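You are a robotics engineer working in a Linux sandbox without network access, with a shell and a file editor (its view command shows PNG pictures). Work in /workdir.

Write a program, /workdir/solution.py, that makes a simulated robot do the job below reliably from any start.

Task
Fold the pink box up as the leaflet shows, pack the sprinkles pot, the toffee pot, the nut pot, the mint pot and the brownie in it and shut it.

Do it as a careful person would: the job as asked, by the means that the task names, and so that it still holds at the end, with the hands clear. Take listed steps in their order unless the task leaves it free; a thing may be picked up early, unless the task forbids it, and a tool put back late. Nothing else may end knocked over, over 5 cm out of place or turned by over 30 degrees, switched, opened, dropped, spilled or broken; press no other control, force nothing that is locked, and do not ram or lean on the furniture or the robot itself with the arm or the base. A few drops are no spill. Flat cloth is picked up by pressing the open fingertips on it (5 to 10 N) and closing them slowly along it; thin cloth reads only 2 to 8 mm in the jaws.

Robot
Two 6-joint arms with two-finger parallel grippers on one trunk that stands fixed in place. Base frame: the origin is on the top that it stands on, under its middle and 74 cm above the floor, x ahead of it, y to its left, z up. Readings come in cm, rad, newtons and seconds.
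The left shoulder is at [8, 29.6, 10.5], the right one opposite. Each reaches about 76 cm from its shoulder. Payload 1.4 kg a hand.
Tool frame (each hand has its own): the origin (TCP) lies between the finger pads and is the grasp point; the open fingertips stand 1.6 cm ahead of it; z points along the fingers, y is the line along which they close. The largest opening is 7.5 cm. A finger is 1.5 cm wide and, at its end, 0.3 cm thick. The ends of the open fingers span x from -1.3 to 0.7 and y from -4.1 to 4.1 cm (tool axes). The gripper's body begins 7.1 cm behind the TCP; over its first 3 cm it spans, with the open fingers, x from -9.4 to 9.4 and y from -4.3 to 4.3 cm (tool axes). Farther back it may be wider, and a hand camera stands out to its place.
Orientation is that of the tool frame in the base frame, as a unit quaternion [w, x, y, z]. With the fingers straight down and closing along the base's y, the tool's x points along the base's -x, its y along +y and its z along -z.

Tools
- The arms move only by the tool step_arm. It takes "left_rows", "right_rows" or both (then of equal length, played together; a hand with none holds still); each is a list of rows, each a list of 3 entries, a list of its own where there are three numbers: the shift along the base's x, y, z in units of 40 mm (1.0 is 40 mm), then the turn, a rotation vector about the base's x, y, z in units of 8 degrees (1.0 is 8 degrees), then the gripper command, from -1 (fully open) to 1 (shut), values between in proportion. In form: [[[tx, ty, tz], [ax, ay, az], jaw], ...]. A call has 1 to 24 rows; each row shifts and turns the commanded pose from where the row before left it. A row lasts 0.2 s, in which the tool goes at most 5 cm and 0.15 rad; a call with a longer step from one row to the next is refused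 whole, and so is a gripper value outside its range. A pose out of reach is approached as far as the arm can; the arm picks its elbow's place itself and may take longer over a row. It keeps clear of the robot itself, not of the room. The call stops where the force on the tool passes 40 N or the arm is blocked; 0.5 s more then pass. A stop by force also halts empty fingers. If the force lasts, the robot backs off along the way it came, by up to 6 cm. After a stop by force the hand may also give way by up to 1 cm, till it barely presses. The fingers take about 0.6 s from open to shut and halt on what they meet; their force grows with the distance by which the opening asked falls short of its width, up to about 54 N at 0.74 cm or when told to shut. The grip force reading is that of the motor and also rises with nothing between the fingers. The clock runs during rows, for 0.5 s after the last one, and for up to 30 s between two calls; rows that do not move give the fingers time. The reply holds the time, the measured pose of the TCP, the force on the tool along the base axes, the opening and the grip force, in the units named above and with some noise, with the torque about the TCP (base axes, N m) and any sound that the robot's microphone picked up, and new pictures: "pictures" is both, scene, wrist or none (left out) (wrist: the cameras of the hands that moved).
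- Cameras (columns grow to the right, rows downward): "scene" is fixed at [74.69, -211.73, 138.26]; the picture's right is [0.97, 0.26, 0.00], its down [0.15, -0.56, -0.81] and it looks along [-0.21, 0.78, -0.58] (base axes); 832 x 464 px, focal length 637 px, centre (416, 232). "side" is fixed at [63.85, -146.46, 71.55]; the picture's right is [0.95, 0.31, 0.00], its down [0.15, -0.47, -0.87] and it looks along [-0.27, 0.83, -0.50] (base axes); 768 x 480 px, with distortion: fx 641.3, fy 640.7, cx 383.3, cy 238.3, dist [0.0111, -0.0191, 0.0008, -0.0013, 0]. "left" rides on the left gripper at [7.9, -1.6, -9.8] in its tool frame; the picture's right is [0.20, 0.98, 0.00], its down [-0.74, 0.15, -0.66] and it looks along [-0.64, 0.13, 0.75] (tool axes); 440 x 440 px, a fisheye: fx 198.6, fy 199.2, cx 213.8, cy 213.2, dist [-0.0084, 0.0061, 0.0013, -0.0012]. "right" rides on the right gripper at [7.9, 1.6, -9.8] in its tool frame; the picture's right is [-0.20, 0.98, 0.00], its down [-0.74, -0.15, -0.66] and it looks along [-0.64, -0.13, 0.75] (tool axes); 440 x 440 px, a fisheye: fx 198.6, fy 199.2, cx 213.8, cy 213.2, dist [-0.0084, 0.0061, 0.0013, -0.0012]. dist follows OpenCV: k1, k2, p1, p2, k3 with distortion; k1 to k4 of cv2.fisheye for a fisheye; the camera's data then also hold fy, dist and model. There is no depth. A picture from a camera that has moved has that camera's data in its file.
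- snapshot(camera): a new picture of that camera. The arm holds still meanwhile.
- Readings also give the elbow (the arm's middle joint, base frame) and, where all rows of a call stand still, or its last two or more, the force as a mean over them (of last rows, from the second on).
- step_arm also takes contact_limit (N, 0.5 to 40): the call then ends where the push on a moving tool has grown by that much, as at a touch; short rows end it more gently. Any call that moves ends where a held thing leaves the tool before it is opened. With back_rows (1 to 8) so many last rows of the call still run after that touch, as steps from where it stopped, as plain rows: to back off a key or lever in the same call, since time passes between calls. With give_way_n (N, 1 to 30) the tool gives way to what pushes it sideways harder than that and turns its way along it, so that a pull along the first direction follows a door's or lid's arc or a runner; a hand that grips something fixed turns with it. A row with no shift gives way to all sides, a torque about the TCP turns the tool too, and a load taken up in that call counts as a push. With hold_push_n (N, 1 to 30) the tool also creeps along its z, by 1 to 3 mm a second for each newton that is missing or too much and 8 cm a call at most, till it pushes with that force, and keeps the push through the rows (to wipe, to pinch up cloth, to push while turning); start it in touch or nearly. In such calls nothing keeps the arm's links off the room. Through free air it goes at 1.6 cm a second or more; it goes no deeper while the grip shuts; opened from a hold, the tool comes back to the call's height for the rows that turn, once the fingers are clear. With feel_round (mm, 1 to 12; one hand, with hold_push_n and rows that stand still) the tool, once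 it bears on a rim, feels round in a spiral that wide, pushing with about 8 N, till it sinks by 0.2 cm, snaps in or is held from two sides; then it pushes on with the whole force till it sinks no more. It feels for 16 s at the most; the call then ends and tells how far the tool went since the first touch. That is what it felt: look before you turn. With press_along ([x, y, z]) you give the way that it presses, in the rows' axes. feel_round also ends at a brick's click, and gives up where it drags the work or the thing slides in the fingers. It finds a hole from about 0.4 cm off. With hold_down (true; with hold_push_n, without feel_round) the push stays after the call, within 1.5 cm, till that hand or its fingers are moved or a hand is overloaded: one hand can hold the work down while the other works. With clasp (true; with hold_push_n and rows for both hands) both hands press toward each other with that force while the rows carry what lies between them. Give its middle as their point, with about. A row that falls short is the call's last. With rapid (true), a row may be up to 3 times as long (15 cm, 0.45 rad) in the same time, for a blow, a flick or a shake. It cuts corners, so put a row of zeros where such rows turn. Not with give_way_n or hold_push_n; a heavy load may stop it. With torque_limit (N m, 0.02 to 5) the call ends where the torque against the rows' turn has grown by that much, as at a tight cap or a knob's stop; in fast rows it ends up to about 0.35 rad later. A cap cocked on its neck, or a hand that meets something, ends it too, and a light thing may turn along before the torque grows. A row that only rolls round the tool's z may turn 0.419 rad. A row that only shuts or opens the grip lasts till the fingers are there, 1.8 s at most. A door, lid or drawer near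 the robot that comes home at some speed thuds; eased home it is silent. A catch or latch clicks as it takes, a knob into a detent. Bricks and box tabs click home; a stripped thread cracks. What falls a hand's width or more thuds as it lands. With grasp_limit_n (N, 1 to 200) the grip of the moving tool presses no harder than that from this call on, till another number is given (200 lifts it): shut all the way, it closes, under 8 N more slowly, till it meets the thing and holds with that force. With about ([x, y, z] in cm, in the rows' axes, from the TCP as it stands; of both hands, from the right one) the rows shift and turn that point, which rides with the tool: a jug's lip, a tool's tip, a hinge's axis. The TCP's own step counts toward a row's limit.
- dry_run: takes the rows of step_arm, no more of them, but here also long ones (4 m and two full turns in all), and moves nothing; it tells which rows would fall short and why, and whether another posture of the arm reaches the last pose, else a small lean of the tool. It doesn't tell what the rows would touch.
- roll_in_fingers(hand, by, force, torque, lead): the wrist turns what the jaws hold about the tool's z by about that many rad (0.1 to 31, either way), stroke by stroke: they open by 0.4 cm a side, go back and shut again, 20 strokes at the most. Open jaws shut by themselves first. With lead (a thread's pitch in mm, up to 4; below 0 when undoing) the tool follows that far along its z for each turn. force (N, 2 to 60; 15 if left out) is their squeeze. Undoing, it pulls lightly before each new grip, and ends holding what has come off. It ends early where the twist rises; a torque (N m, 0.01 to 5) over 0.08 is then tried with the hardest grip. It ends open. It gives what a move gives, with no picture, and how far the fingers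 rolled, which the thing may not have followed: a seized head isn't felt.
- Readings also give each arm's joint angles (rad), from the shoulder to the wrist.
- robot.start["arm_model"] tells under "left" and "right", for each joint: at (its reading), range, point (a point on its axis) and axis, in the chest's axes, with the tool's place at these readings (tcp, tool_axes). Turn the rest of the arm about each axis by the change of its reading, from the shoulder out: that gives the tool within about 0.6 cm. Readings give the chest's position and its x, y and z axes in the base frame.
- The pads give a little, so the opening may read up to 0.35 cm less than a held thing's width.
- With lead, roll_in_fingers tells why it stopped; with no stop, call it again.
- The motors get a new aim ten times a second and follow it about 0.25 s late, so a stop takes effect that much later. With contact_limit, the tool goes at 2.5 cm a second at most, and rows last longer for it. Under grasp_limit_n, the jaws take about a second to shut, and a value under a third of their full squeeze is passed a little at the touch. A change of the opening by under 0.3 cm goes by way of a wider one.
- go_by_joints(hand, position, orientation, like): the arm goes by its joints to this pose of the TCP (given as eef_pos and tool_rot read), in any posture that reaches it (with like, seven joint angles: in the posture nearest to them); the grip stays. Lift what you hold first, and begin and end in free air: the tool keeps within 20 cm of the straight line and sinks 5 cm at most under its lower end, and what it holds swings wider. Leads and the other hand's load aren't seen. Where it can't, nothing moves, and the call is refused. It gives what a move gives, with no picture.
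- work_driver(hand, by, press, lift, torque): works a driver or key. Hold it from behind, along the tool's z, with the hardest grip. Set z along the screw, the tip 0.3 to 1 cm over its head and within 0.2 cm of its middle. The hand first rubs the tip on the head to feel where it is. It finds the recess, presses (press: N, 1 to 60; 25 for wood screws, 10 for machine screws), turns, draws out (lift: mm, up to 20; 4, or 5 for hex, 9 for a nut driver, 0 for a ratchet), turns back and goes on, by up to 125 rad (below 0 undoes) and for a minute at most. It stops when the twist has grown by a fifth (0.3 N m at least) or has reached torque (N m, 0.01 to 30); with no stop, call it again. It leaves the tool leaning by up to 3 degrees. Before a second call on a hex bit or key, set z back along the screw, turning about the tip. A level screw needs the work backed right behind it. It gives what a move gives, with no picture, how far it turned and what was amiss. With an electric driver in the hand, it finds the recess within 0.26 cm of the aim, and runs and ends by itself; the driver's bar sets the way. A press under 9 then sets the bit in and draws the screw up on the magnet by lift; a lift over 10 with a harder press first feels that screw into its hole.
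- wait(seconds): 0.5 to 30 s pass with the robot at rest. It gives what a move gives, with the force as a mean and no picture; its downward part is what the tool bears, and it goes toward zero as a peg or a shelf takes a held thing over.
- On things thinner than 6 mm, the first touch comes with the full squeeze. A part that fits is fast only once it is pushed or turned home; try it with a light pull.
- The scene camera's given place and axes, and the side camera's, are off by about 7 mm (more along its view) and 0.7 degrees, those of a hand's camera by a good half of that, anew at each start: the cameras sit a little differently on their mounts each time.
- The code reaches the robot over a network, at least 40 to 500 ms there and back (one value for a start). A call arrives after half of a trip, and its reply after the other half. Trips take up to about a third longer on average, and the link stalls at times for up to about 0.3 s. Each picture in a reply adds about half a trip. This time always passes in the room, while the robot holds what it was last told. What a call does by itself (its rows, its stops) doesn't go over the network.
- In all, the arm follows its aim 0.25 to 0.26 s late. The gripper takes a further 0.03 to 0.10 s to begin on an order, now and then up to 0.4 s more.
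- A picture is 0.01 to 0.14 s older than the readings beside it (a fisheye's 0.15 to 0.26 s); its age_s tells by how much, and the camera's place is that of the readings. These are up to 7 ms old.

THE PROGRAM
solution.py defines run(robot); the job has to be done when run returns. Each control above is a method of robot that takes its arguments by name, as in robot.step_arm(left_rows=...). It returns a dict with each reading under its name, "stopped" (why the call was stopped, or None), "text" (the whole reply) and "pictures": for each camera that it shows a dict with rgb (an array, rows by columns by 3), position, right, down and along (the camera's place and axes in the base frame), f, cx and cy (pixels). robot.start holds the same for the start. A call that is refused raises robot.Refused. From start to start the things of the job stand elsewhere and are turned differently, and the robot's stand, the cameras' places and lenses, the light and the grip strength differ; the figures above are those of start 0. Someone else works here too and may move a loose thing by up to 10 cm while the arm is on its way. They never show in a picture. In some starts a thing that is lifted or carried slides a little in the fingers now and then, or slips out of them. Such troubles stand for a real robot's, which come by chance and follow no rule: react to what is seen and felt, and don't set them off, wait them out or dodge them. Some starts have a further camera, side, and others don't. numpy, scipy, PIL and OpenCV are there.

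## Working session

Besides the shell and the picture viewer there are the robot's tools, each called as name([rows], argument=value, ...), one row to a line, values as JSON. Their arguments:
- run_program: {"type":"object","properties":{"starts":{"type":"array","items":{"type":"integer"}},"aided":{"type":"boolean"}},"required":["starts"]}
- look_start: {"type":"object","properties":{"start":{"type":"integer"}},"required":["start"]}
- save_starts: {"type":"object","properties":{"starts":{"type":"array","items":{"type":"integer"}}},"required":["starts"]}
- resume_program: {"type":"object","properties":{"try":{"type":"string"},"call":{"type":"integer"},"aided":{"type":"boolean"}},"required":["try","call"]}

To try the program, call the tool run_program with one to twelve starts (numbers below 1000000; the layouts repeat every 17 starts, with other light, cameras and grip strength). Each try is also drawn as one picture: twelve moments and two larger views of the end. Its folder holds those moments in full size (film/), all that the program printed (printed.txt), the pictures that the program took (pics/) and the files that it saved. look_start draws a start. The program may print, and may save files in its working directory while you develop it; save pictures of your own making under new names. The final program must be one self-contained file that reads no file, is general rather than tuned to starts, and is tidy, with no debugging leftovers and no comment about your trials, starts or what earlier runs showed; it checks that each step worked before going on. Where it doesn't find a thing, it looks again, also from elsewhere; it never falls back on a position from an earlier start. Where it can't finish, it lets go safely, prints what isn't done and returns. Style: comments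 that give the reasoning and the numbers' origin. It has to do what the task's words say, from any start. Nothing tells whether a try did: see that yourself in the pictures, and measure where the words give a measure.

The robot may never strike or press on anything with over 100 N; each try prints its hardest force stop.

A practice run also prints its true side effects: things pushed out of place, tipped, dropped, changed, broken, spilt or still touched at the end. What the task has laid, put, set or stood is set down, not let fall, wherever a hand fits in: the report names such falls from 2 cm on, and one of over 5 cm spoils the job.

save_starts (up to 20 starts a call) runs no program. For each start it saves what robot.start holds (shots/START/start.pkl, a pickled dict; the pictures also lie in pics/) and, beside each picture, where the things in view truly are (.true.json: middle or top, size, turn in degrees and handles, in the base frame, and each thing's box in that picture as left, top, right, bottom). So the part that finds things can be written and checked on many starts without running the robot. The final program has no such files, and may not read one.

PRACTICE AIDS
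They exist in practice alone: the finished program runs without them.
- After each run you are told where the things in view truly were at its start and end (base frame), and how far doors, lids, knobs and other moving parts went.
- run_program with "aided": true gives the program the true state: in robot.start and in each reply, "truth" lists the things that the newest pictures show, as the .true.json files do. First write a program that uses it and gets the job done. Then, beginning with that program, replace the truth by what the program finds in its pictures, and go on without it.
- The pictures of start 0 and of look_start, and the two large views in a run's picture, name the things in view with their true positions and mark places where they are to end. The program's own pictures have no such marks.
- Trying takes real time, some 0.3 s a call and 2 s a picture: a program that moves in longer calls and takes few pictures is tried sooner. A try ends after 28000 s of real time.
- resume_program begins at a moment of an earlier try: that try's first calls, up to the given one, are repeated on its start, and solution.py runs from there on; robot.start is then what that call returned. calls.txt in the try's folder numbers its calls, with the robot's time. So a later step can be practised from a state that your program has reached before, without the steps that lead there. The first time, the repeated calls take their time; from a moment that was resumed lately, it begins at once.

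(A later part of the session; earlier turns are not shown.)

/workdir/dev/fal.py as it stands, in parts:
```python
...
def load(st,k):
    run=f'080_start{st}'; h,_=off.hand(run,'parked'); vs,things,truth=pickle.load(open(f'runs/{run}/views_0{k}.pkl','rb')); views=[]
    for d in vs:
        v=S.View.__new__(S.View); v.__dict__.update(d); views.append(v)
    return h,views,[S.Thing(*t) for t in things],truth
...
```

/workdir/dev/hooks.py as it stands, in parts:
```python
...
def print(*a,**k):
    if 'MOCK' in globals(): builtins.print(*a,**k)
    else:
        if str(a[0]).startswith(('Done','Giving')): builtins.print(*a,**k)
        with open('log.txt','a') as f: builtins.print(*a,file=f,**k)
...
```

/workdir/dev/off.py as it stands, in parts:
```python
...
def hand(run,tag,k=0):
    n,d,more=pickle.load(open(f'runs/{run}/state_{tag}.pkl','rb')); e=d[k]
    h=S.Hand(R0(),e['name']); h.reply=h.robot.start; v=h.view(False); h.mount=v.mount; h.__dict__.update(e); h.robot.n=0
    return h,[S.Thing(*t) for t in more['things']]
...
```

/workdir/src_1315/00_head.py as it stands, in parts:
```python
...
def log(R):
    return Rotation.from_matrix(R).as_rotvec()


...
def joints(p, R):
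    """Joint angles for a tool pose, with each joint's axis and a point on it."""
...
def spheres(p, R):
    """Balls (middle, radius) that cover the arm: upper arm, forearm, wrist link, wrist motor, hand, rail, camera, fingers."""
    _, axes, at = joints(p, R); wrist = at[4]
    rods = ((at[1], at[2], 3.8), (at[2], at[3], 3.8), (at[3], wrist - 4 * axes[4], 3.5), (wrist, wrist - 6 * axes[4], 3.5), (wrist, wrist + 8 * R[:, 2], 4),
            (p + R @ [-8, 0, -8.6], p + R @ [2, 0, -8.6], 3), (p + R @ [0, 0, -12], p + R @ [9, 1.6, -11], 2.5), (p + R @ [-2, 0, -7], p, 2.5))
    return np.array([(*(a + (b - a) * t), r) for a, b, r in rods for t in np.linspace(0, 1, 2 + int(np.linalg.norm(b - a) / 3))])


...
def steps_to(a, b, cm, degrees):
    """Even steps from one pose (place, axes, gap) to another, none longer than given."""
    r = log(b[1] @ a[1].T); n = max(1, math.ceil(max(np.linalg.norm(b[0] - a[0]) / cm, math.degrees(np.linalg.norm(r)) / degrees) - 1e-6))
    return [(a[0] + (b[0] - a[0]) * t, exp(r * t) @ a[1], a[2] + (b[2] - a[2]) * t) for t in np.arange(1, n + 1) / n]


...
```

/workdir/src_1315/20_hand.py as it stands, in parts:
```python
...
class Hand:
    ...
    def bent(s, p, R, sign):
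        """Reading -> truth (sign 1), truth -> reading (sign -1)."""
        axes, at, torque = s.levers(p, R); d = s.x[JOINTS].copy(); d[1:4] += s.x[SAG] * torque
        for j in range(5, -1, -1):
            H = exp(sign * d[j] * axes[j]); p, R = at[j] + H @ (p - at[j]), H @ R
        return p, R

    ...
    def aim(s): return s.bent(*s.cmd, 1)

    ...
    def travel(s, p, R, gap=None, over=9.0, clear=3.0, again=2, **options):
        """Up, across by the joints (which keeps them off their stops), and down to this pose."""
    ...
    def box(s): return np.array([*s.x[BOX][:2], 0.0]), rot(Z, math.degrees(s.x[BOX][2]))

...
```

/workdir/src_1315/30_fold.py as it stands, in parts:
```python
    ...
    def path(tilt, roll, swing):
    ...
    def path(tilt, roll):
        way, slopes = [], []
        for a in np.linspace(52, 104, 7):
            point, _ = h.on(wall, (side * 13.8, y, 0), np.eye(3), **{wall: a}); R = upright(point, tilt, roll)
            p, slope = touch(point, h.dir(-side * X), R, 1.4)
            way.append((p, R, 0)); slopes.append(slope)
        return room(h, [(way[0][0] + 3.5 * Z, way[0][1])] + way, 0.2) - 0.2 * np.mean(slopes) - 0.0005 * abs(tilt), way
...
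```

```bash
cd /workdir && cat dev/hooks.py dev/common.py dev/full.py b.sh; ls runs/081_start94 | head -30; ls runs/081_start94/pics | wc -l
```

```text
# ======== development hooks
import pickle, sys, os, time
np.set_printoptions(precision=2,suppress=True,linewidth=200)
import builtins
def DBG(*a): print(*a)
def TRACE():
    import traceback; e=sys.exc_info()[1]; print('FAILED',repr(e)[:200],[f'{f.name}:{f.lineno}' for f in traceback.extract_tb(e.__traceback__)][1:])
def print(*a,**k):
    if 'MOCK' in globals(): builtins.print(*a,**k)
    else:
        if str(a[0]).startswith(('Done','Giving')): builtins.print(*a,**k)
        with open('log.txt','a') as f: builtins.print(*a,file=f,**k)
class Counted:
    def __init__(s,robot,n=0): s.robot=robot; s.n=n; s.start=robot.start; s.Refused=robot.Refused; s.truth={}; s.note(robot.start)
    def note(s,r):
        s.fresh=[t['name'] for t in r.get('truth') or []]
        for t in r.get('truth') or []: s.truth[t['name']]=t
    def __getattr__(s,k):
        f=getattr(s.robot,k)
        def g(**kw):
            s.n+=1; r=f(**kw); s.note(r); return r
        return g
def where():
    f=sys._getframe(2)
    while f.f_code.co_name in ('move','go','trim','fit','look','travel','settle','glance','draw_in','track','withdraw','press','descend'): f=f.f_back
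    return f'{f.f_code.co_name}:{f.f_lineno}'
SWEEP=[]
def CHECK(h,steps):
    if 'MOCK' in globals() and not where().startswith(('move_thing','grip','overhead')):
        for p,R,g in steps: SWEEP.append((where(),(np.vstack([FINGERS[::3]+np.sign(FINGERS[::3]*Y)*(g or 0)/2,UNDERSIDE,SKIN[SKIN[:,2]<-9]])@R.T+p)@h.M))
    if steps:
        c=min((h.off_other(p,R),k) for k,(p,R,g) in enumerate(steps))
        if c[0]<3: print('   !! other arm',round(c[0],1),'row',c[1],'of',len(steps),h.name,where(),steps[c[1]][0],joints(*steps[c[1]][:2])[0])
    m=[margin(p,R) for p,R,g in steps]
    if m and min(m)<0.02: i=int(np.argmin(m)); print('   !! margin',round(min(m),2),'row',i,'of',len(m),where(),joints(*steps[i][:2])[0],np.round(m[max(0,i-4):i+4],2),steps[i][0])
    worst=(99,)
    for k,(p,R,g) in enumerate(steps):
        H=np.vstack([HULL,[(4+a,b,-16.6) for a in(-4,4) for b in (-4,4)],[(x,y,-8) for x in (-9.4,-6,-3) for y in (-4.3,0,4.3)]]); H[H[:,2]>0,1]*=((g or h.opening)/2+.3)/4.3
        d=h.off_leaflet(H@R.T+p); P=(H@R.T+p)@h.M; i=d.argmin(); worst=min(worst,(round(d[i],1),k,str(H[i]),round(P[i]@table(1,0)),round(P[i]@table(0,1)),round(P[i,2])))
    if steps:
        D=np.array([np.hypot(*(p+SKIN@R.T)[:,:2].T) for p,R,g in steps]); k,i=np.unravel_index(D.argmin(),D.shape)
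        if D.min()<6: print('   !! mast',D.min(1).round(0),SKIN[i],steps[k][0]+steps[k][1]@SKIN[i],h.name,where())
    if worst[0]<1.5: print('   !! leaflet',*worst,'of',len(steps),h.name,where())
    if THINGS and steps and not where().startswith(('move_thing','grip')):
        def near(p,R,g):
            H=np.vstack([FINGERS[::6]+np.sign(FINGERS[::6]*Y)*(g or 0)/2,[(x,y,z) for x in np.linspace(-9.4,2,7) for y in (-4.3,0,4.3) for z in (-7.1,-10)],[(x,1.6,-9.5) for x in (5,7,10)],[(4+a,b,z) for a in(-4,0,4) for b in (-4,0,4) for z in (-12,-16.6,-20)]])@R.T+p
            return min(off_thing(H@h.M,t).min() for t in THINGS)
        c=min(near(*q) for q in steps)
        if c<1.2: print('   !! thing',round(c,1),h.name,where())
    def low(p,R,g):
        H=HULL.copy(); k=H[:,2]>0; H[k,1]*=(g/2+.3)/4.3; return p[2]+(H@R[2]).min()
    if steps and min(low(*q) for q in steps)<-2.8: print('   !! low',round(min(low(*q) for q in steps),2),where())
LOG=[]
def SHOW(h):
    LOG.append((h.cmd,h.read_p,h.read_R,h.force,h.M[1,1]*h.M@np.array(h.reply[h.name+'_torque']),h.reply['stopped']))
    if type(h.robot.robot).__name__!='Mock': pickle.dump(LOG,open('moves.pkl','wb'))
    r=h.reply; p,R=h.pose(); a,A=h.aim(); c,B=h.box()
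    extra=[l[:150] for l in r['text'].split('\n') if l and not l.startswith(('left_','right_','chest','clock','stop','picture')) and 'allow a turn' not in l]
    print(f"#{h.robot.n}{h.name[0]} {where():15s} t={r['clock']:.0f} box{B.T@(p-c)} err{B.T@(p-a)} r{np.degrees(B.T@log(R@A.T)).round(1)} F{(B.T@h.force).round(0)} o={h.opening}/{h.gap:.2f} g={r[h.name+'_grip_force']} {(r['stopped'] or '')[:110]}",extra or '')
SHORT={'left side':'sideL','right side':'sideR','left front ear':'earFL','right front ear':'earFR','left back ear':'earBL','right back ear':'earBR','front wall':'front','wall top':'top','inner wall':'inner','back wall':'back','lid':'lid','lid flap':'flap','left lid wing':'wingL','right lid wing':'wingR'}
def TRUTH(h):
    if not hasattr(h.robot,'fresh'): return ''
    out=[]
    for n in h.robot.fresh:
        t=h.robot.truth[n]
        if 'moves' in t and abs(t['now'])>1.4: out.append(f"{SHORT.get(n[9:],n)}={t['now']:.0f}")
        elif n=='pink box': out.append(f"BOX{t['centre']} {t['yaw']:.0f} tilt{t['tilt']}".replace(', ',','))
    return ' '.join(sorted(out))
def draw_fit(view,f,k=2):
    im=cv2.resize(view.rgb[...,::-1],None,fx=k,fy=k,interpolation=cv2.INTER_CUBIC).copy()
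    if f:
        e=edge_points(view,f['R'],f['p'],f['angles']); hit=set(f['e']['k'][f['hit']])
        for uv,i in zip(e['uv'],e['k']):
            cv2.circle(im,tuple(np.round((uv+.5)*k*16-8).astype(int)),14,(0,255,0) if i in hit else (0,0,255),-1,cv2.LINE_AA,4)
    return im
def FIT(h,views,fits,free):
    sd=dict(zip(CREASES,np.degrees(np.sqrt(np.diag(h.P)[FOLDS])))); A=h.angles
    print(f"#{h.robot.n}    fit {h.name[0]}",' '.join(f"{f['hit'][f['plain']].sum()}/{f['plain'].sum()}+{f['hit'][~f['plain']].sum()}/{(~f['plain']).sum()}" if f else 'none' for f in fits),f"A={agreement(fits):.1f} box{h.x[BOX][:2].round(1)} {math.degrees(h.x[17]):.1f}",' '.join(f"{n}={A[n]:.0f}~{sd[n]:.1f}" for n in free),'| T:',TRUTH(h))
    if type(h.robot.robot).__name__!='Mock': cv2.imwrite(f'fit{h.robot.n:03d}.jpg',np.hstack([draw_fit(v,f,1.4) for v,f in zip(views,fits)]))
THINGS=[]
def SAVE(tag,*hands,things=None):
    THINGS[:]=things or ([] if tag=='packing' else hands[0].things)
    d=[{k:v for k,v in h.__dict__.items() if k not in('robot','reply','other','plan','things')} for h in hands]; robot=hands[0].robot
    more={'plan':type(hands[0].plan).__name__,'things':[(t.kind,t.p,t.turn,t.score) for t in THINGS]}
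    if type(robot.robot).__name__!='Mock': pickle.dump((robot.n,d,more),open(f'state_{tag}.pkl','wb'))
    print(f'=== saved {tag} at call {robot.n}')
def LOAD(robot,path):
    n,d,more=pickle.loads(bytes.fromhex(STATES[path])); robot=Counted(robot,n)
    if isinstance(d,dict): d=[d]
    THINGS[:]=[Thing(*t) for t in more.get('things',[])]
    hands=[Hand(robot,d[0]['name']),Hand(robot,'left' if d[0]['name']=='right' else 'right')]
    for h,e in zip(hands,d):
        if 'angles' in e:
            h.x[:18]=e.pop('x'); h.P[:18,:18]=e.pop('P'); h.expect(0.1,**e.pop('angles'))
        h.__dict__.update(e)
    hands[0].other,hands[1].other=hands[1],hands[0]; hands[0].things=THINGS[:]; hands[0].plan=globals()[more.get('plan','SlantwisePlan')](hands[0])
    return hands
def BEGIN(robot):
    robot=Counted(robot); t=robot.truth['pink box']; h=Hand(robot,'right' if t['centre'][1]<0 else 'left')
    m=h.M[1,1]; h.x[BOX]=t['centre'][0],m*t['centre'][1],math.radians(t['yaw'] if m>0 else 180-t['yaw']); return h
def PEEK(h,cam='side'):
    if cam not in h.robot.start['pictures']: cam='scene'
    r=h.robot.snapshot(camera=cam); print(f'#{h.robot.n}    peek',TRUTH(h))
def TIPS(h,w):
    p,R=h.pose(); c,B=h.box()
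    def tips(p,R,g): return np.array([B.T@(p+REACH*R[:,2]+k*g/2*R[:,1]-c) for k in(-1,1)])
    T=tips(p,R,h.opening); print('      tips',*T.round(1),'off',*(T-tips(*w)).round(1))
def TRY(h,f,*a,**k):
    try: return f(h,*a,**k)
    except Stopped as e:
        print('FAILED',f.__name__,a,str(e)[:100]); PEEK(h); h.go(None,None,5,grasp_limit_n=200,may_stop=True); h.withdraw(3,5,may_stop=True)
RUN=run
def BOTH(robot):
    r=Counted(robot); a,b=Hand(r,'right'),Hand(r,'left'); a.other,b.other=b,a; return find_blank(a,b)
def run(robot):
    try: job(robot)
    except (Stopped,GiveUp) as e:
        builtins.print('ABORT',repr(e)[:200]); TRACE()
def job(robot):
    RUN(Counted(robot))
cat src/[0-8]*.py dev/hooks.py dev/common.py $1 > solution.py
python3 - $1 <<'P'
import re,sys
open('solution.py','a').write('\nSTATES='+repr({p:open('runs/'+p,'rb').read().hex() for p in re.findall(r"LOAD\(robot,'([^']+)'",open(sys.argv[1]).read())})+'\n')
P
calls.txt
film
film.png
fit004.jpg
fit006.jpg
fit008.jpg
fit010.jpg
fit012.jpg
fit014.jpg
fit016.jpg
fit117.jpg
fit129.jpg
fit141.jpg
fit157.jpg
fit170.jpg
fit182.jpg
fit198.jpg
fit213.jpg
fit227.jpg
fit238.jpg
fit247.jpg
fit258.jpg
fit267.jpg
fit275.jpg
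fit283.jpg
fit299.jpg
fit310.jpg
fit311.jpg
fit315.jpg
fit326.jpg
364
```

```bash
cd /workdir && grep -n "fit r" runs/081_start94/log.txt | sed -n '/#5[0-9][0-9]/p' | cut -c1-260; cat dev/off.py; cat dev/mock.py; sed -n '606,612p;615,618p;626,630p' runs/081_start94/calls.txt | cut -c1-200
```

```text
554:#504    fit r 98/118+170/240 70/87+159/229 A=1.8 box[ 47.9 -65.5] 48.5 wingR=68~1.3 back=13~0.5 lid=-2~0.6 | T: BOX[48.0,-64.7,0.2] 49 tilt0 back=13 earBL=92 earBR=91 flap=80 lid=-2 sideL=89 wingL=60 wingR=67
575:#527    fit r 70/82+136/209 65/91+167/219 A=1.7 box[ 47.8 -65.6] 48.4 wingL=89~2.5 back=14~0.4 | T: BOX[48.1,-64.7,0.2] 49 tilt0 back=14 earBL=92 earBR=91 flap=80 sideL=89 sideR=89 wingL=97 wingR=67
596:#550    fit r 65/71+182/212 65/87+173/228 A=2.0 box[ 47.9 -65.6] 48.3 wingL=98~0.8 back=13~0.4 | T: BOX[48.1,-64.7,0.2] 49 tilt0 back=14 earBL=92 earBR=91 flap=80 sideL=89 sideR=89 wingL=100 wingR=67
617:#573    fit r 60/84+143/208 61/64+102/221 A=1.6 box[ 47.7 -66. ] 48.0 wingR=91~0.9 back=13~0.4 | T: BOX[48.1,-64.9,0.2] 49 tilt0 back=14 earBL=92 earBR=91 flap=80 lid=-2 sideR=89 wingL=100 wingR=96
628:#585    fit r 32/48+138/253 70/78+87/243 A=1.5 box[ 32.7 -36.1] 34.7  | T: BOX[32.5,-35.7,0.2] 36 tilt0 back=15 earBL=92 earBR=91 earFL=90 front=90 inner=100 sideL=89 sideR=92 top=79
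import sys,glob,json,pickle,cv2; sys.path.insert(0,'dev'); sys.path.insert(0,'.')
import numpy as np, cam, solution as S
S.MOCK=1
class R0:
    Refused=Exception; robot=type("Mock",(),{})()
    def __init__(s): s.start=cam.start(9)
def hand(run,tag,k=0):
    n,d,more=pickle.load(open(f'runs/{run}/state_{tag}.pkl','rb')); e=d[k]
    h=S.Hand(R0(),e['name']); h.reply=h.robot.start; v=h.view(False); h.mount=v.mount; h.__dict__.update(e); h.robot.n=0
    return h,[S.Thing(*t) for t in more['things']]
def view(h,path,opening=7.5):
    pic=json.load(open(path[:-4]+'.json')); pic['rgb']=cv2.imread(path)[...,::-1].copy()
    for k in('position','right','down','along'): pic[k]=np.array(pic[k])
    told=S.Camera(h.picture(pic)); R=told.R@h.mount[1].T; h.read_R=R; h.read_p=told.p-R@h.mount[0]; h.opening=opening
    h.reply={'pictures':{h.name:pic}}; return h.view(False)
import sys,copy; sys.path.insert(0,'dev'); sys.path.insert(0,'.')
import numpy as np, cam
from scipy.spatial.transform import Rotation as Rot
import io,contextlib,solution
class Mock:
    mock=1
    class Refused(Exception): pass
    def __init__(s,n,box=None):
        s.start=cam.start(n); s.start['truth']=list(cam.truth(n).values()); s.r=dict(s.start); s.r['text']=''; s.r['stopped']=None
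        if box:
            for t in s.start['truth']:
                if t['name']=='pink box': t['centre']=[box[0],box[1],0.2]; t['yaw']=box[2]
    def step_arm(s,**kw):
        s.r=dict(s.r); s.lim=kw.get('grasp_limit_n',getattr(s,'lim',200))
        for h in ('left','right'):
            for t,a,j in kw.get(h+'_rows') or []:
                assert np.linalg.norm(t)*4<=5 and np.linalg.norm(a)*8<=8.59,(t,a)
                s.r[h+'_eef_pos']=list(np.array(s.r[h+'_eef_pos'])+4*np.array(t))
                q=s.r[h+'_tool_rot']; q=(Rot.from_rotvec(np.radians(a)*8)*Rot.from_quat([q[1],q[2],q[3],q[0]])).as_quat()
                s.r[h+'_tool_rot']=[q[3],q[0],q[1],q[2]]; s.r[h+'_opening']=max(0.25,round((1-j)*3.75,2)); s.r[h+'_grip_force']=40*(j==1)
                if j==1 and s.lim in (8,12): s.r[h+'_opening']=4.7
        return s.r
    def snapshot(s,**kw): return s.r
    def wait(s,**kw): return s.r
    def go_by_joints(s,**kw): return s.r
def study(s,views,moved=None,**unsure):
    s.expect(**{n:g[0] for n,g in unsure.items()}); return [dict(hit=np.ones(300,bool),plain=np.ones(300,bool),score=300) for v in views]
solution.Hand.study=study; solution.Hand.learn_mount=lambda s,v:None
solution.MOCK=1; L1=int(sys.argv[1])%17==1; M=solution.MIRROR if L1 else np.eye(3)
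THINGS=[solution.Thing('pot' if n.endswith('pot') else n,M@np.array(t['centre']),M[1,1]*t['yaw'],1) for n,t in cam.truth(int(sys.argv[1])).items() if n.endswith(' pot') or n=='brownie']
LEAF={2:(40.6,18.6,-39),7:(38.5,22.1,-53),8:(36.4,24.2,-47),10:(40.6,15.1,-39),11:(35.7,24.2,-47),13:(37.1,22.1,-49),0:(34.5,22.8,-47),4:(26.3,21.4,-39),5:(28.2,24.9,-47),6:(40.1,24.2,-47),9:(42.2,17.2,-37),12:(38,23.5,-45),16:(33.8,21.4,-49),3:(38,23.5,-41)}
def fl(h,views):
    a,b,y=LEAF.get(int(sys.argv[1])%17,(36,22,-45)); h.leaflet=solution.table(a,b),solution.rot(solution.Z,y),21.3
solution.footing=lambda p,v:float(L1==(type(p).__name__=='SquarePlan')); solution.find_leaflet=fl; solution.bare=lambda h,v,p,t:L1 or p@solution.table(0,1)<20 or p@solution.table(1,0)<20
solution.spot=lambda h,views,c,half,most,*a,**k:[] if sys._getframe(1).f_code.co_name=='is_shut' else [t if half>20 or half==9 else copy.copy(t) for t in THINGS if np.abs(t.p[:2]-np.array(c)[:2]).max()<half+2*(half==9)]
solution.pink_places=lambda views,a,box,cm,deg:[(M@np.array([*T['centre'][:2],0]),solution.rot(solution.Z,180-T['yaw'] if L1 else T['yaw']))] if not a else [box]
T=cam.truth(int(sys.argv[1]))['pink box']
R0=solution.refind; solution.refind=lambda h,t,ts:True if h.plan is None else R0(h,t,ts)
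L0=solution.LOAD
def LOAD(robot,path):
    hands=L0(robot,path); r=robot.r
    for h in hands:
        r[h.name+'_eef_pos']=list(h.M@h.cmd[0]); q=Rot.from_matrix(h.M@h.cmd[1]@h.M).as_quat(); r[h.name+'_tool_rot']=[q[3],*q[:3]]
    for h in hands: h.read(r)
    THINGS[:]=solution.THINGS
    return hands
solution.LOAD=LOAD
C0=solution.carry
def carry(h,*a,**k):
    c,B=h.box(); C0(h,*a,**k); d,D=h.box()
    for t in THINGS:
        if np.abs(B.T@(t.p-c)).max()<9: t.p=d+D@B.T@(t.p-c)
solution.carry=carry; solution.seat_tabs0=solution.seat_tabs
solution.seat_tabs=lambda h:solution.seat_tabs0(h) or True
f=io.StringIO()
try:
    with contextlib.redirect_stdout(f): solution.run(Mock(int(sys.argv[1]),list(map(float,sys.argv[2:])) or None))
finally:
    for l in f.getvalue().split('\n'):
        if '!!' in l or 'ABORT' in l or l.startswith(('plan','   room','   turn','FAILED','Done','Giving','   spots','===')): print(l)
print('mock done')

import pickle; pickle.dump(solution.SWEEP,open(f'/tmp/sweep{sys.argv[1]}.pkl','wb'))
606 1241.8 s step_arm
607 1248.3 s step_arm
608 1249.4 s step_arm
609 1250.3 s step_arm
610 1251.7 s step_arm
611 1252.8 s step_arm
612 1253.8 s step_arm
615 1258.8 s step_arm
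616 1264.4 s step_arm
617 1266.7 s step_arm
618 1267.7 s step_arm
626 1278.1 s step_arm
627 1283.3 s step_arm
628 1284.3 s step_arm
629 1287.7 s step_arm
630 1287.9 s snapshot
```

```bash
cd /workdir && cat src/00_head.py
```

```text
import math

import cv2
import numpy as np
from scipy.spatial import cKDTree
from scipy.spatial.transform import Rotation

X, Y, Z = np.eye(3)


class GiveUp(Exception):
    """A step cannot be done; the text says which."""


class Stopped(Exception):
    """A move has not got to its end."""


def unit(v):
    v = np.asarray(v, float)
    return v / np.linalg.norm(v)


def exp(v):
    """Rotation matrix of a rotation vector in radians."""
    return cv2.Rodrigues(np.asarray(v, float))[0]


def log(R):
    return Rotation.from_matrix(R).as_rotvec()


def rot(axis, degrees):
    return exp(unit(axis) * math.radians(degrees))


def frame(z, x):
    """Tool axes with the fingers along z and the camera as near to x as can be."""
    z = unit(z)
    x = unit(x - z * (x @ z))
    return np.stack([x, np.cross(z, x), z], 1)


def heading(degrees):
    return np.array([math.cos(math.radians(degrees)), math.sin(math.radians(degrees)), 0.0])


def bearing(v):
    return math.degrees(math.atan2(v[1], v[0]))


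def wrap(degrees, period=360):
    return (degrees + period / 2) % period - period / 2


# ---------------------------------------------------------------- the arm's geometry
# Lengths and ranges are those of robot.start["arm_model"] for the right arm.
# The left arm is its mirror image and is worked in a mirrored world.
SHOULDER = np.array([6.0, -30.0, 10.5])
UPPER_ARM, FOREARM, FOREARM_BEND, WRIST_LINK = 26.4, 25.224, 0.2402, 7.4
WRIST_TO_TCP = np.array([4.4, 0.0, 16.62])
JOINT_LOW = np.array([-2.583, -1.536, FOREARM_BEND + 0.2, -1.536, 0.035, -2.059])
JOINT_HIGH = np.array([3.019, 2.059, 3.054, 1.536, 3.107, 2.059])


def joints(p, R):
    """Joint angles for a tool pose, with each joint's axis and a point on it."""
    wrist = p - R @ WRIST_TO_TCP
    w = wrist - SHOULDER
    q1 = math.atan2(w[1], w[0])
    out, side = np.array([math.cos(q1), math.sin(q1), 0]), np.array([-math.sin(q1), math.cos(q1), 0])
    z = R[:, 2]
    pitch = math.atan2(z @ out, z[2]) % (2 * math.pi)
    link = math.sin(pitch) * out + math.cos(pitch) * Z
    u, v = (w - WRIST_LINK * link) @ out - 2, (w - WRIST_LINK * link)[2]
    cos_elbow = (u * u + v * v - UPPER_ARM ** 2 - FOREARM ** 2) / (2 * UPPER_ARM * FOREARM)
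    elbow = math.acos(min(1, max(-1, cos_elbow)))
    q2 = math.atan2(u, v) - math.atan2(FOREARM * math.sin(elbow), UPPER_ARM + FOREARM * math.cos(elbow))
    q3 = elbow + FOREARM_BEND
    x0 = math.cos(pitch) * out - math.sin(pitch) * Z
    y0 = np.cross(z, x0)
    q = np.array([q1, q2, q3, pitch - q2 - q3, math.acos(min(1, max(-1, z @ side))),
                  math.atan2(R[:, 0] @ y0, R[:, 0] @ x0)])
    p2 = SHOULDER + 2 * out
    p3 = p2 + UPPER_ARM * (math.sin(q2) * out + math.cos(q2) * Z)
    return q, np.array([Z, side, side, side, x0, z]), np.array([SHOULDER, p2, p3, wrist - WRIST_LINK * link, wrist, wrist])


def forward(q):
    """The tool pose for these joint angles."""
    out, side = heading(math.degrees(q[0])), heading(math.degrees(q[0]) + 90)
    def along(angle): return math.sin(angle) * out + math.cos(angle) * Z
    pitch = q[1] + q[2] + q[3]
    wrist = SHOULDER + 2 * out + UPPER_ARM * along(q[1]) + FOREARM * along(q[1] + q[2] - FOREARM_BEND) + WRIST_LINK * along(pitch)
    z = math.sin(q[4]) * along(pitch) + math.cos(q[4]) * side
    R = exp(q[5] * z) @ frame(z, along(pitch + math.pi / 2))
    return wrist + R @ WRIST_TO_TCP, R


def outward(p):
    """The level direction from the shoulder to this point."""
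    return unit((p - SHOULDER) * [1, 1, 0])


def radius(p):
    """How far this point is from the axis of the arm's first joint."""
    return math.hypot(*(p - SHOULDER)[:2])


def foot_room(p, R):
    """The same for the hand's camera."""
    return radius(p + R @ [7.9, 1.6, -9.8])


def slack(p, R):
    """How far (rad) the nearest joint is from its stop."""
    q = joints(p, R)[0]
    return min((q - JOINT_LOW).min(), (JOINT_HIGH - q).min())


def margin(p, R):
    """The same, or how far the hand's camera is from the arm's own foot (15 cm count as 1)."""
    return min(slack(p, R), (foot_room(p, R) - 9.5) / 15)


def spheres(p, R):
    """Balls (middle, radius) that cover the arm: upper arm, forearm, wrist link, wrist motor, hand, rail, camera, fingers."""
    _, axes, at = joints(p, R); wrist = at[4]
    rods = ((at[1], at[2], 3.8), (at[2], at[3], 3.8), (at[3], wrist - 4 * axes[4], 3.5), (wrist, wrist - 6 * axes[4], 3.5), (wrist, wrist + 8 * R[:, 2], 4),
            (p + R @ [-8, 0, -8.6], p + R @ [2, 0, -8.6], 3), (p + R @ [0, 0, -12], p + R @ [9, 1.6, -11], 2.5), (p + R @ [-2, 0, -7], p, 2.5))
    return np.array([(*(a + (b - a) * t), r) for a, b, r in rods for t in np.linspace(0, 1, 2 + int(np.linalg.norm(b - a) / 3))])


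def within_reach(p, R):
    """This pose, or the one next to it that the joints' stops allow."""
    q = joints(p, R)[0]; allowed = np.clip(q, JOINT_LOW + 0.03, JOINT_HIGH - 0.03)
    return (p, R) if (q == allowed).all() else forward(allowed)


def steps_to(a, b, cm, degrees):
    """Even steps from one pose (place, axes, gap) to another, none longer than given."""
    r = log(b[1] @ a[1].T); n = max(1, math.ceil(max(np.linalg.norm(b[0] - a[0]) / cm, math.degrees(np.linalg.norm(r)) / degrees) - 1e-6))
    return [(a[0] + (b[0] - a[0]) * t, exp(r * t) @ a[1], a[2] + (b[2] - a[2]) * t) for t in np.arange(1, n + 1) / n]


# N cm per rad, measured by pressing a fingertip on the table.
STIFFNESS = np.array([200.0, 300, 350, 18, 17, 8]) * 100


def loaded(p, R, force, point):
    """The pose to ask for, so that the soft joints stand at (p, R) while the tool presses with this force at this point."""
    _, axes, at = joints(p, R)
    give = np.cross(axes, point - at) @ force / STIFFNESS
    for j in range(5, -1, -1):
        H = exp(give[j] * axes[j])
        p, R = at[j] + H @ (p - at[j]), H @ R
    return p, R
```

```bash
cd /workdir && cat > dev/t94.py <<'E'
import sys; sys.path.insert(0,'dev'); sys.path.insert(0,'.')
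import pickle, numpy as np, off, solution as S
from scipy.spatial import cKDTree
run=sys.argv[1]
h,things=off.hand(run,'there'); print(h.angles, h.x[S.BOX])
L=pickle.load(open(f'runs/{run}/moves.pkl','rb'))
lines=[l for l in open(f'runs/{run}/log.txt') if l.startswith('#') and ' box[' in l and ' fit ' not in l]
print(len(L),len(lines))
card=h.card(); tree=cKDTree(card[card[:,2]>1.5])
class Stop(Exception): pass
for i,l in enumerate(lines):
    n=int(l[1:].split()[0][:-1])
    if n in map(int,sys.argv[2:]):
        h.cmd=L[i-1][0]; h.read_p,h.read_R=L[i-1][1:3]; h.adrift=False
        goal=h.bent(*L[i][0],1)
        def move(way,**k):
            last=(*h.aim(),7.5)
            for p,R,g in way:
                for q,Q,_ in S.steps_to(last,(p,R,7.5),4,8):
                    P=q+np.vstack([S.SKIN,S.UNDERSIDE])@Q.T; d,k=tree.query(P); j=d.argmin(); sp=S.spheres(q,Q); e=tree.query(sp[:,:3])[0]-sp[:,3]
                    print(n,q.round(1),S.joints(q,Q)[0].round(2),'hand',d[j].round(1),P[j].round(1),tree.data[k[j]].round(1),'arm',e.min().round(1),e.argmin())
                last=(p,R,7.5)
        h.move=move; h.travel(*goal,7.5,over=9.5)
E
python3 dev/t94.py 081_start94 608 617 627
```

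```text
{'front': np.float64(88.97370788630504), 'top': np.float64(89.00714110472495), 'inner': np.float64(91.00819728132159), 'back': np.float64(13.465275604144953), 'lid': np.float64(-1.0916522428472533), 'flap': np.float64(83.58572577488268), 'sideL': np.float64(89.89558017365657), 'earFL': np.float64(89.99881469879666), 'earBL': np.float64(94.95007415009553), 'wingL': np.float64(98.10520362220969), 'sideR': np.float64(90.06391368734513), 'earFR': np.float64(89.99986023674346), 'earBR': np.float64(93.47487928243962), 'wingR': np.float64(91.52015918925021)} [ 32.7  -36.11   0.61]
726 726
608 [ 32.9 -36.1  10.8] [-0.24 -0.48  2.38  0.52  1.54 -0.04] hand 5.8 [ 19.7 -33.1  10.9] [ 20.7 -34.    5.3] arm 5.6 41
608 [ 33.8 -34.   11.2] [-0.15 -0.42  2.31  0.57  1.54 -0.09] hand 5.4 [ 35.2 -29.9   9.8] [ 37.7 -28.2   5.3] arm 6.2 0
608 [ 34.7 -31.9  11.6] [-0.06 -0.35  2.23  0.63  1.54 -0.13] hand 5.0 [ 35.4 -27.6  10. ] [ 36.7 -26.7   5.3] arm 5.3 45
608 [ 35.4 -29.6  12. ] [ 0.03 -0.29  2.16  0.69  1.54 -0.18] hand 4.9 [ 35.5 -25.3  10.2] [ 35.7 -25.3   5.3] arm 4.7 45
608 [ 35.9 -27.2  12.2] [ 0.11 -0.23  2.08  0.74  1.55 -0.23] hand 5.2 [ 35.4 -23.   10.4] [ 34.9 -24.1   5.3] arm 4.5 45
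608 [ 36.2 -24.7  12.5] [ 0.2  -0.16  2.01  0.8   1.55 -0.27] hand 5.9 [ 37.  -24.5  11. ] [ 35.7 -25.3   5.3] arm 4.7 44
608 [ 36.3 -22.1  12.7] [ 0.29 -0.1   1.94  0.85  1.55 -0.32] hand 6.6 [ 37.  -21.8  11.1] [ 34.9 -24.1   5.3] arm 5.3 44
608 [ 36.2 -19.4  12.8] [ 0.38 -0.04  1.86  0.91  1.55 -0.37] hand 6.5 [ 34.  -15.9  10.7] [ 29.  -16.5   6.5] arm 5.7 0
608 [ 35.9 -16.7  12.8] [ 0.46  0.03  1.79  0.96  1.55 -0.42] hand 6.4 [ 33.2 -13.6  10.7] [ 28.5 -15.8   6.9] arm 5.7 0
608 [ 35.3 -14.   12.9] [ 0.55  0.09  1.72  1.02  1.56 -0.46] hand 6.5 [ 32.1 -11.4  10.7] [ 27.2 -13.9   7.4] arm 5.6 0
608 [ 34.  -13.2  12.8] [ 0.6   0.08  1.72  1.04  1.56 -0.48] hand 5.6 [ 30.7 -10.8  10.7] [ 26.4 -12.8   7.7] arm 5.6 0
608 [ 32.8 -12.4  12.8] [ 0.64  0.08  1.73  1.07  1.56 -0.51] hand 4.7 [ 29.2 -10.3  10.6] [ 25.9 -12.1   7.9] arm 5.4 44
608 [ 31.5 -11.7  12.7] [ 0.69  0.07  1.74  1.09  1.56 -0.53] hand 3.7 [27.8 -9.9 10.6] [ 25.2 -11.    8.2] arm 4.7 44
608 [ 30.2 -11.1  12.7] [ 0.73  0.06  1.74  1.11  1.56 -0.55] hand 2.9 [26.3 -9.5 10.6] [ 24.6 -10.2   8.4] arm 4.0 44
608 [ 28.8 -10.6  12.6] [ 0.78  0.05  1.76  1.13  1.56 -0.57] hand 2.1 [24.9 -9.3 10.5] [24.1 -9.5  8.6] arm 3.2 44
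608 [ 27.5 -10.1  12.5] [ 0.83  0.05  1.77  1.15  1.56 -0.59] hand 1.7 [23.5 -9.1 10.4] [23.6 -8.8  8.8] arm 2.5 45
608 [26.5 -9.3 12.4] [ 0.87  0.06  1.76  1.17  1.57 -0.61] hand 2.0 [22.4 -8.7 10.3] [23.6 -8.8  8.8] arm 2.0 44
608 [25.5 -8.6 12.3] [ 0.92  0.07  1.75  1.18  1.57 -0.63] hand 1.7 [21.4 -8.3 10.2] [20.4 -7.3  9.2] arm 1.5 45
608 [24.8 -7.6 12.1] [ 0.96  0.1   1.73  1.2   1.57 -0.66] hand 1.0 [20.6 -7.7 10.1] [20.4 -7.3  9.2] arm 1.2 44
608 [24.  -6.6 12. ] [ 1.01  0.13  1.7   1.22  1.57 -0.68] hand 1.1 [19.8 -7.  10. ] [20.1 -7.6  9.2] arm 1.4 45
608 [22.9 -6.1 11.8] [ 1.05  0.14  1.7   1.24  1.57 -0.7 ] hand 1.6 [18.7 -6.8  9.9] [19.7 -7.9  9.2] arm 0.9 44
608 [21.8 -5.6 11.6] [ 1.1   0.15  1.7   1.25  1.57 -0.72] hand 1.9 [21.8 -5.5  9.9] [21.  -6.9  9. ] arm 0.5 44
608 [22.4 -2.7 11.5] [ 1.12  0.27  1.56  1.29  1.57 -0.74] hand 4.1 [18.3 -3.9  9.7] [20.8 -7.1  9.2] arm 2.6 45
608 [23.   0.3 11.3] [ 1.15  0.4   1.39  1.34  1.57 -0.76] hand 6.1 [19.  -1.1  9.6] [21.1 -6.8  8.5] arm 5.3 45
608 [23.7  3.2 11.2] [ 1.16  0.53  1.2   1.41  1.57 -0.79] hand 8.6 [19.7  1.6  9.5] [21.1 -6.7  8.1] arm 5.7 1
608 [23.7  3.2  9.2] [ 1.16  0.53  1.29  1.33  1.57 -0.79] hand 8.2 [19.7  1.6  7.5] [21.6 -6.   5.1] arm 5.7 1
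617 [23.8  3.1  5.5] [ 1.17  0.53  1.42  1.18  1.58 -0.79] hand 5.8 [23.2 -6.4 14.5] [20.8 -7.1  9.2] arm 5.7 1
617 [23.8  3.2  8.4] [ 1.17  0.53  1.32  1.29  1.58 -0.79] hand 8.0 [20.1  0.7 11.3] [21.  -6.9  9. ] arm 5.8 1
617 [23.8  3.3 11.2] [ 1.17  0.53  1.2   1.4   1.58 -0.79] hand 8.6 [19.8  1.7  9.5] [21.1 -6.7  8.1] arm 5.7 1
617 [23.1  0.2 11.3] [ 1.15  0.4   1.38  1.35  1.58 -0.76] hand 6.1 [19.  -1.2  9.6] [21.1 -6.8  8.5] arm 5.3 44
617 [22.4 -2.8 11.4] [ 1.13  0.29  1.54  1.31  1.58 -0.74] hand 4.0 [18.3 -4.1  9.7] [20.4 -7.3  9.2] arm 2.4 45
617 [21.7 -5.9 11.5] [ 1.1   0.17  1.68  1.28  1.58 -0.72] hand 1.5 [21.7 -5.9  9.8] [21.  -6.9  9. ] arm 0.2 45
617 [23.6 -7.3 11.7] [ 1.01  0.18  1.66  1.29  1.58 -0.67] hand 0.8 [19.4 -7.8 10. ] [19.7 -7.9  9.2] arm 0.8 45
617 [ 24.1 -10.3  11.9] [ 0.92  0.11  1.74  1.29  1.58 -0.62] hand 1.8 [ 24.1 -10.3  10.2] [24.4 -9.9  8.5] arm 0.9 44
617 [ 26.4 -11.3  13.5] [ 0.83  0.15  1.62  1.36  1.58 -0.58] hand 3.8 [ 22.2 -10.6  11.8] [23.6 -8.8  8.8] arm 3.0 45
617 [ 27.9 -13.1  13.4] [ 0.74  0.16  1.62  1.36  1.58 -0.53] hand 3.7 [ 23.8 -11.8  11.7] [ 24.6 -10.2   8.4] arm 3.4 45
617 [ 30.1 -14.4  13. ] [ 0.65  0.2   1.59  1.35  1.57 -0.49] hand 3.4 [ 26.2 -12.6  11.3] [ 25.9 -12.1   7.9] arm 3.8 44
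617 [ 32.1 -16.   12.6] [ 0.56  0.24  1.55  1.35  1.57 -0.44] hand 3.7 [ 28.5 -13.7  10.9] [ 27.2 -13.9   7.4] arm 4.2 44
617 [ 33.2 -18.2  12.3] [ 0.47  0.24  1.56  1.33  1.57 -0.39] hand 4.0 [ 29.9 -15.4  10.6] [ 28.2 -15.4   7. ] arm 4.8 45
617 [ 33.1 -20.8  12.3] [ 0.38  0.2   1.61  1.33  1.57 -0.34] hand 4.3 [ 30.2 -17.6  10.6] [ 28.8 -16.2   6.8] arm 5.4 45
617 [ 32.7 -23.3  12.2] [ 0.29  0.17  1.65  1.32  1.57 -0.3 ] hand 5.3 [ 30.3 -19.8  10.5] [ 29.  -16.5   6.5] arm 4.8 44
617 [ 32.2 -25.7  12.1] [ 0.21  0.13  1.7   1.31  1.57 -0.25] hand 5.4 [ 32.2 -25.7  10.4] [ 32.3 -25.9   5.1] arm 4.6 45
617 [ 31.4 -27.9  12. ] [ 0.12  0.1   1.74  1.3   1.57 -0.2 ] hand 5.5 [ 31.4 -27.9  10.3] [ 31.9 -26.2   5.1] arm 4.6 45
617 [ 30.5 -29.9  11.9] [ 0.03  0.06  1.79  1.29  1.57 -0.15] hand 5.5 [ 29.7 -25.7  10.2] [ 31.9 -26.2   5.1] arm 5.2 45
617 [ 29.4 -31.8  11.7] [-0.06  0.02  1.84  1.28  1.57 -0.1 ] hand 5.6 [ 29.2 -27.5  10. ] [ 31.5 -26.5   5. ] arm 5.9 44
617 [ 28.2 -33.4  11.5] [-0.14 -0.01  1.88  1.27  1.57 -0.05] hand 5.8 [ 27.8 -37.7   9.8] [ 24.8 -39.9   5.3] arm 5.3 44
617 [ 26.9 -34.9  11.2] [-0.23 -0.05  1.93  1.26  1.57 -0.  ] hand 4.4 [ 25.9 -39.1   9.5] [ 24.8 -39.9   5.3] arm 4.9 44
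617 [ 26.9 -34.9  11.2] [-0.23 -0.05  1.93  1.26  1.57  0.  ] hand 4.4 [ 25.9 -39.1   9.5] [ 24.8 -39.9   5.3] arm 4.9 44
627 [ 27.3 -35.1  11.2] [-0.23 -0.05  1.92  1.25  1.58 -0.  ] hand 4.5 [ 26.3 -39.3   9.5] [ 25.1 -40.3   5.3] arm 5.1 45
627 [ 28.6 -32.8  11.5] [-0.14 -0.01  1.88  1.26  1.58  0.11] hand 5.5 [ 29.7 -28.6   9.7] [ 31.1 -26.9   4.7] arm 5.4 45
627 [ 29.8 -30.3  11.6] [-0.05  0.02  1.84  1.27  1.58  0.22] hand 4.9 [ 31.  -26.1   9.9] [ 31.9 -26.2   5.1] arm 5.3 44
627 [ 30.8 -27.6  11.8] [0.04 0.06 1.79 1.28 1.57 0.33] hand 5.3 [ 30.8 -27.6  10.1] [ 31.5 -26.5   5. ] arm 4.4 45
627 [ 31.5 -24.8  11.9] [0.13 0.09 1.75 1.29 1.57 0.43] hand 5.3 [ 31.5 -24.8  10.2] [ 32.3 -25.9   5.1] arm 4.5 45
627 [ 31.9 -21.8  12. ] [0.22 0.13 1.7  1.3  1.57 0.54] hand 5.4 [ 30.6 -25.9  10.3] [ 31.9 -26.2   5.1] arm 5.2 44
627 [ 32.1 -18.8  12.1] [0.31 0.16 1.66 1.31 1.57 0.65] hand 5.4 [ 32.1 -18.8  10.4] [ 29.3 -16.9   6.2] arm 4.2 44
627 [ 31.9 -15.6  12.1] [0.41 0.2  1.62 1.31 1.57 0.76] hand 4.9 [ 32.  -15.6  10.4] [ 28.8 -16.2   6.8] arm 3.7 44
627 [ 30.6 -13.   12.1] [0.49 0.2  1.62 1.31 1.57 0.87] hand 3.7 [ 29.1 -17.   10.4] [ 28.8 -16.2   6.8] arm 3.4 45
627 [ 28.4 -11.2  12.7] [0.58 0.16 1.65 1.33 1.57 0.97] hand 3.8 [ 26.7 -15.2  11. ] [ 27.2 -13.9   7.4] arm 3.0 44
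627 [26.  -9.7 13.3] [0.66 0.12 1.67 1.35 1.57 1.07] hand 3.5 [26.  -9.7 11.6] [24.4 -9.9  8.5] arm 2.6 44
627 [24.3 -7.7 13.5] [0.74 0.11 1.67 1.36 1.57 1.18] hand 3.3 [24.3 -7.7 11.8] [23.6 -8.8  8.8] arm 2.4 44
627 [21.8 -6.7 11.8] [0.83 0.07 1.78 1.29 1.57 1.28] hand 1.4 [21.8 -6.7 10.1] [21.  -6.9  9. ] arm 0.3 45
627 [20.8 -3.3 11.6] [0.92 0.14 1.71 1.29 1.57 1.39] hand 1.3 [18.8 -7.2  9.9] [19.3 -8.1  9.2] arm 1.9 45
627 [18.9 -1.  11.4] [1.01 0.17 1.68 1.29 1.57 1.5 ] hand 4.2 [16.9 -4.7  9.7] [19.3 -8.1  9.2] arm 4.3 44
627 [18.9  2.  11.4] [1.06 0.27 1.56 1.31 1.57 1.55] hand 6.2 [20.4 -3.7 14.4] [20.8 -7.1  9.2] arm 5.7 0
627 [19.   4.9 11.3] [1.1  0.37 1.43 1.34 1.57 1.6 ] hand 8.1 [20.4 -0.7 14.3] [20.8 -7.1  9.2] arm 5.8 0
627 [19.   7.9 11.2] [1.13 0.49 1.27 1.39 1.57 1.64] hand 10.5 [20.4  2.2 14.2] [21.  -6.9  9. ] arm 5.8 0
627 [19.   7.9  9.2] [1.13 0.49 1.35 1.31 1.57 1.64] hand 9.5 [20.6  1.3 13.7] [21.  -6.9  9. ] arm 5.8 0
```

```bash
cd /workdir && grep -n -B12 -A8 -m1 "FAILED" runs/081_start104/log.txt | cut -c1-330; grep -c FAILED runs/081_start104/log.txt; grep -n "draw_in\|waiting" src/*.py | cut -c1-170
```

```text
613-   !! leaflet -0.6 0 [10. -1. -9.] 20 23 11 of 1 right move_thing:1649
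614-#579r move_thing:1649 t=1097 box[15.34 41.71  2.57] err[-0.64 -0.34  0.33] r[ 0.3  0.3 -0.4] F[-1. -0.  1.] o=6.76/6.80 g=0.0  
615-   !! leaflet -0.5 0 [10. -1. -9.] 20 23 11 of 1 right grip:634
616-#580r grip:634        t=1099 box[15.4  41.76  2.28] err[-0.56 -0.28  0.05] r[ 0.   0.1 -0.4] F[-1.  0.  1.] o=4.67/0.00 g=0.0  
617-   !! leaflet 0.6 0 [10. -1. -9.] 20 22 13 of 4 right move_thing:1656
618-#582r move_thing:1656 t=1102 box[15.25 41.66  9.7 ] err[0. 0. 0.] r[0. 0. 0.] F[-0.  1. -1.] o=4.46/0.00 g=13.5  ['right hand out of reach, approached as far as the arm can: row 4 (row 4: the arm would meet the other arm; short by 1.3 cm and 0.0 rad)']
619-#583r move_thing:1656 t=1102 box[15.11 41.53  9.71] err[0. 0. 0.] r[0. 0. 0.] F[-1.  0. -2.] o=4.46/0.00 g=13.4  ['right hand out of reach, approached as far as the arm can: row 1 (row 1: the arm would meet the other arm; short by 1.5 cm and 0.017 rad)']
620-#584r move_thing:1656 t=1103 box[15.11 41.54  9.72] err[0. 0. 0.] r[0. 0. 0.] F[-0. -1. -2.] o=4.46/0.00 g=13.1  ['right hand out of reach, approached as far as the arm can: row 1 (row 1: the arm would meet the other arm; short by 1.5 cm and 0.0 rad)']
621-#585r move_thing:1656 t=1104 box[15.11 41.54  9.73] err[0. 0. 0.] r[0. 0. 0.] F[-1. -1. -2.] o=4.46/0.00 g=13.4  ['right hand out of reach, approached as far as the arm can: row 1 (row 1: the arm would meet the other arm; short by 1.5 cm and 0.0 rad)']
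622-#586r move_thing:1656 t=1105 box[15.12 41.54  9.73] err[0. 0. 0.] r[0. 0. 0.] F[-0.  0. -2.] o=4.46/0.00 g=13.0  ['right hand out of reach, approached as far as the arm can: row 1 (row 1: the arm would meet the other arm; short by 1.5 cm and 0.0 rad)']
623-#587r move_thing:1656 t=1106 box[15.12 41.59  9.85] err[0. 0. 0.] r[0. 0. 0.] F[-1. -1. -2.] o=4.46/0.00 g=13.8  ['right hand out of reach, approached as far as the arm can: row 1 (row 1: the arm would meet the other arm; short by 1.4 cm and 0.0 rad)']
624-put_in was stopped: out of reach
625:FAILED Stopped('out of reach') ['put_in:1809', 'move_thing:1656', 'travel:697', 'travel:697', 'travel:698']
626-#588    peek BOX[32.9,-36.7,0.2] 33 tilt0 back=14 earBL=92 earBR=88 flap=79 lid=-2 wingL=97 wingR=96
627-#589r get_clear:1887  t=1107 box[15.11 41.59 10.11] err[0.01 0.02 0.26] r[-0.   0.  -0.1] F[-3. -2. -1.] o=5.76/5.76 g=0.1  
628-#590r get_clear:1889  t=1109 box[14.82 41.44 20.08] err[-0.26 -0.13 -0.01] r[-0.6  1.1 -0.2] F[3. 1. 2.] o=5.76/5.76 g=0.1  
629-#591r take_stock:1799 t=1110 box[14.95 41.41 20.36] err[ 0.15 -0.02  0.3 ] r[ 0.2 -0.4 -0.3] F[-3. -3. -2.] o=5.76/5.76 g=0.0  
630-#592r anchor:586      t=1110 box[14.69 41.29 19.92] err[-0.11 -0.14 -0.14] r[-0.5  0.4 -0.1] F[3. 2. 1.] o=5.76/5.76 g=0.0  
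631-#593r take_stock:1799 t=1115 box[-0.2  -0.02 11.94] err[-0.18 -0.04 -0.05] r[ 0.   0.7 -0.3] F[ 3. -1.  0.] o=7.46/7.50 g=0.1  
632-#596r take_stock:1799 t=1124 box[-0.11  0.1  11.95] err[-0.11  0.1  -0.04] r[0.  0.4 0.6] F[ 0.  1. -2.] o=7.46/7.50 g=0.0  
633-#597    fit r 84/86+127/214 44/49+152/253 A=1.8 box[ 32.1 -36.5] 33.3  | T: BOX[32.9,-36.7,0.2] 33 tilt0 earBL=92 earBR=88 earFL=90 earFR=90 front=90 inner=99 sideL=90 sideR=89 top=80
7
src/20_hand.py:219:    def draw_in(s, toward=None, over=9):
src/24_plan.py:29:    waiting = -50, 15
src/24_plan.py:53:    waiting = -68, -10
src/30_fold.py:197:    h.draw_in(h.plan.waiting[0]); g.hear(h); g.draw_in(bearing(g.at(-x, y, 0) - SHOULDER))
src/30_fold.py:218:    p, R = g.pose(); g.go(p + 0.5 * Z, R, speed=1.0, turn=3); g.go(p + 7 * Z, R); g.draw_in()
src/35_pick.py:184:    g.draw_in(h.plan.waiting[1])
src/40_lid.py:125:    g.draw_in()
src/50_job.py:11:    if radius(h.other.pose()[0]) > 32: h.other.draw_in()
src/50_job.py:91:    g.withdraw(4, 5, 4); g.draw_in(h.plan.waiting[1], 24)
```

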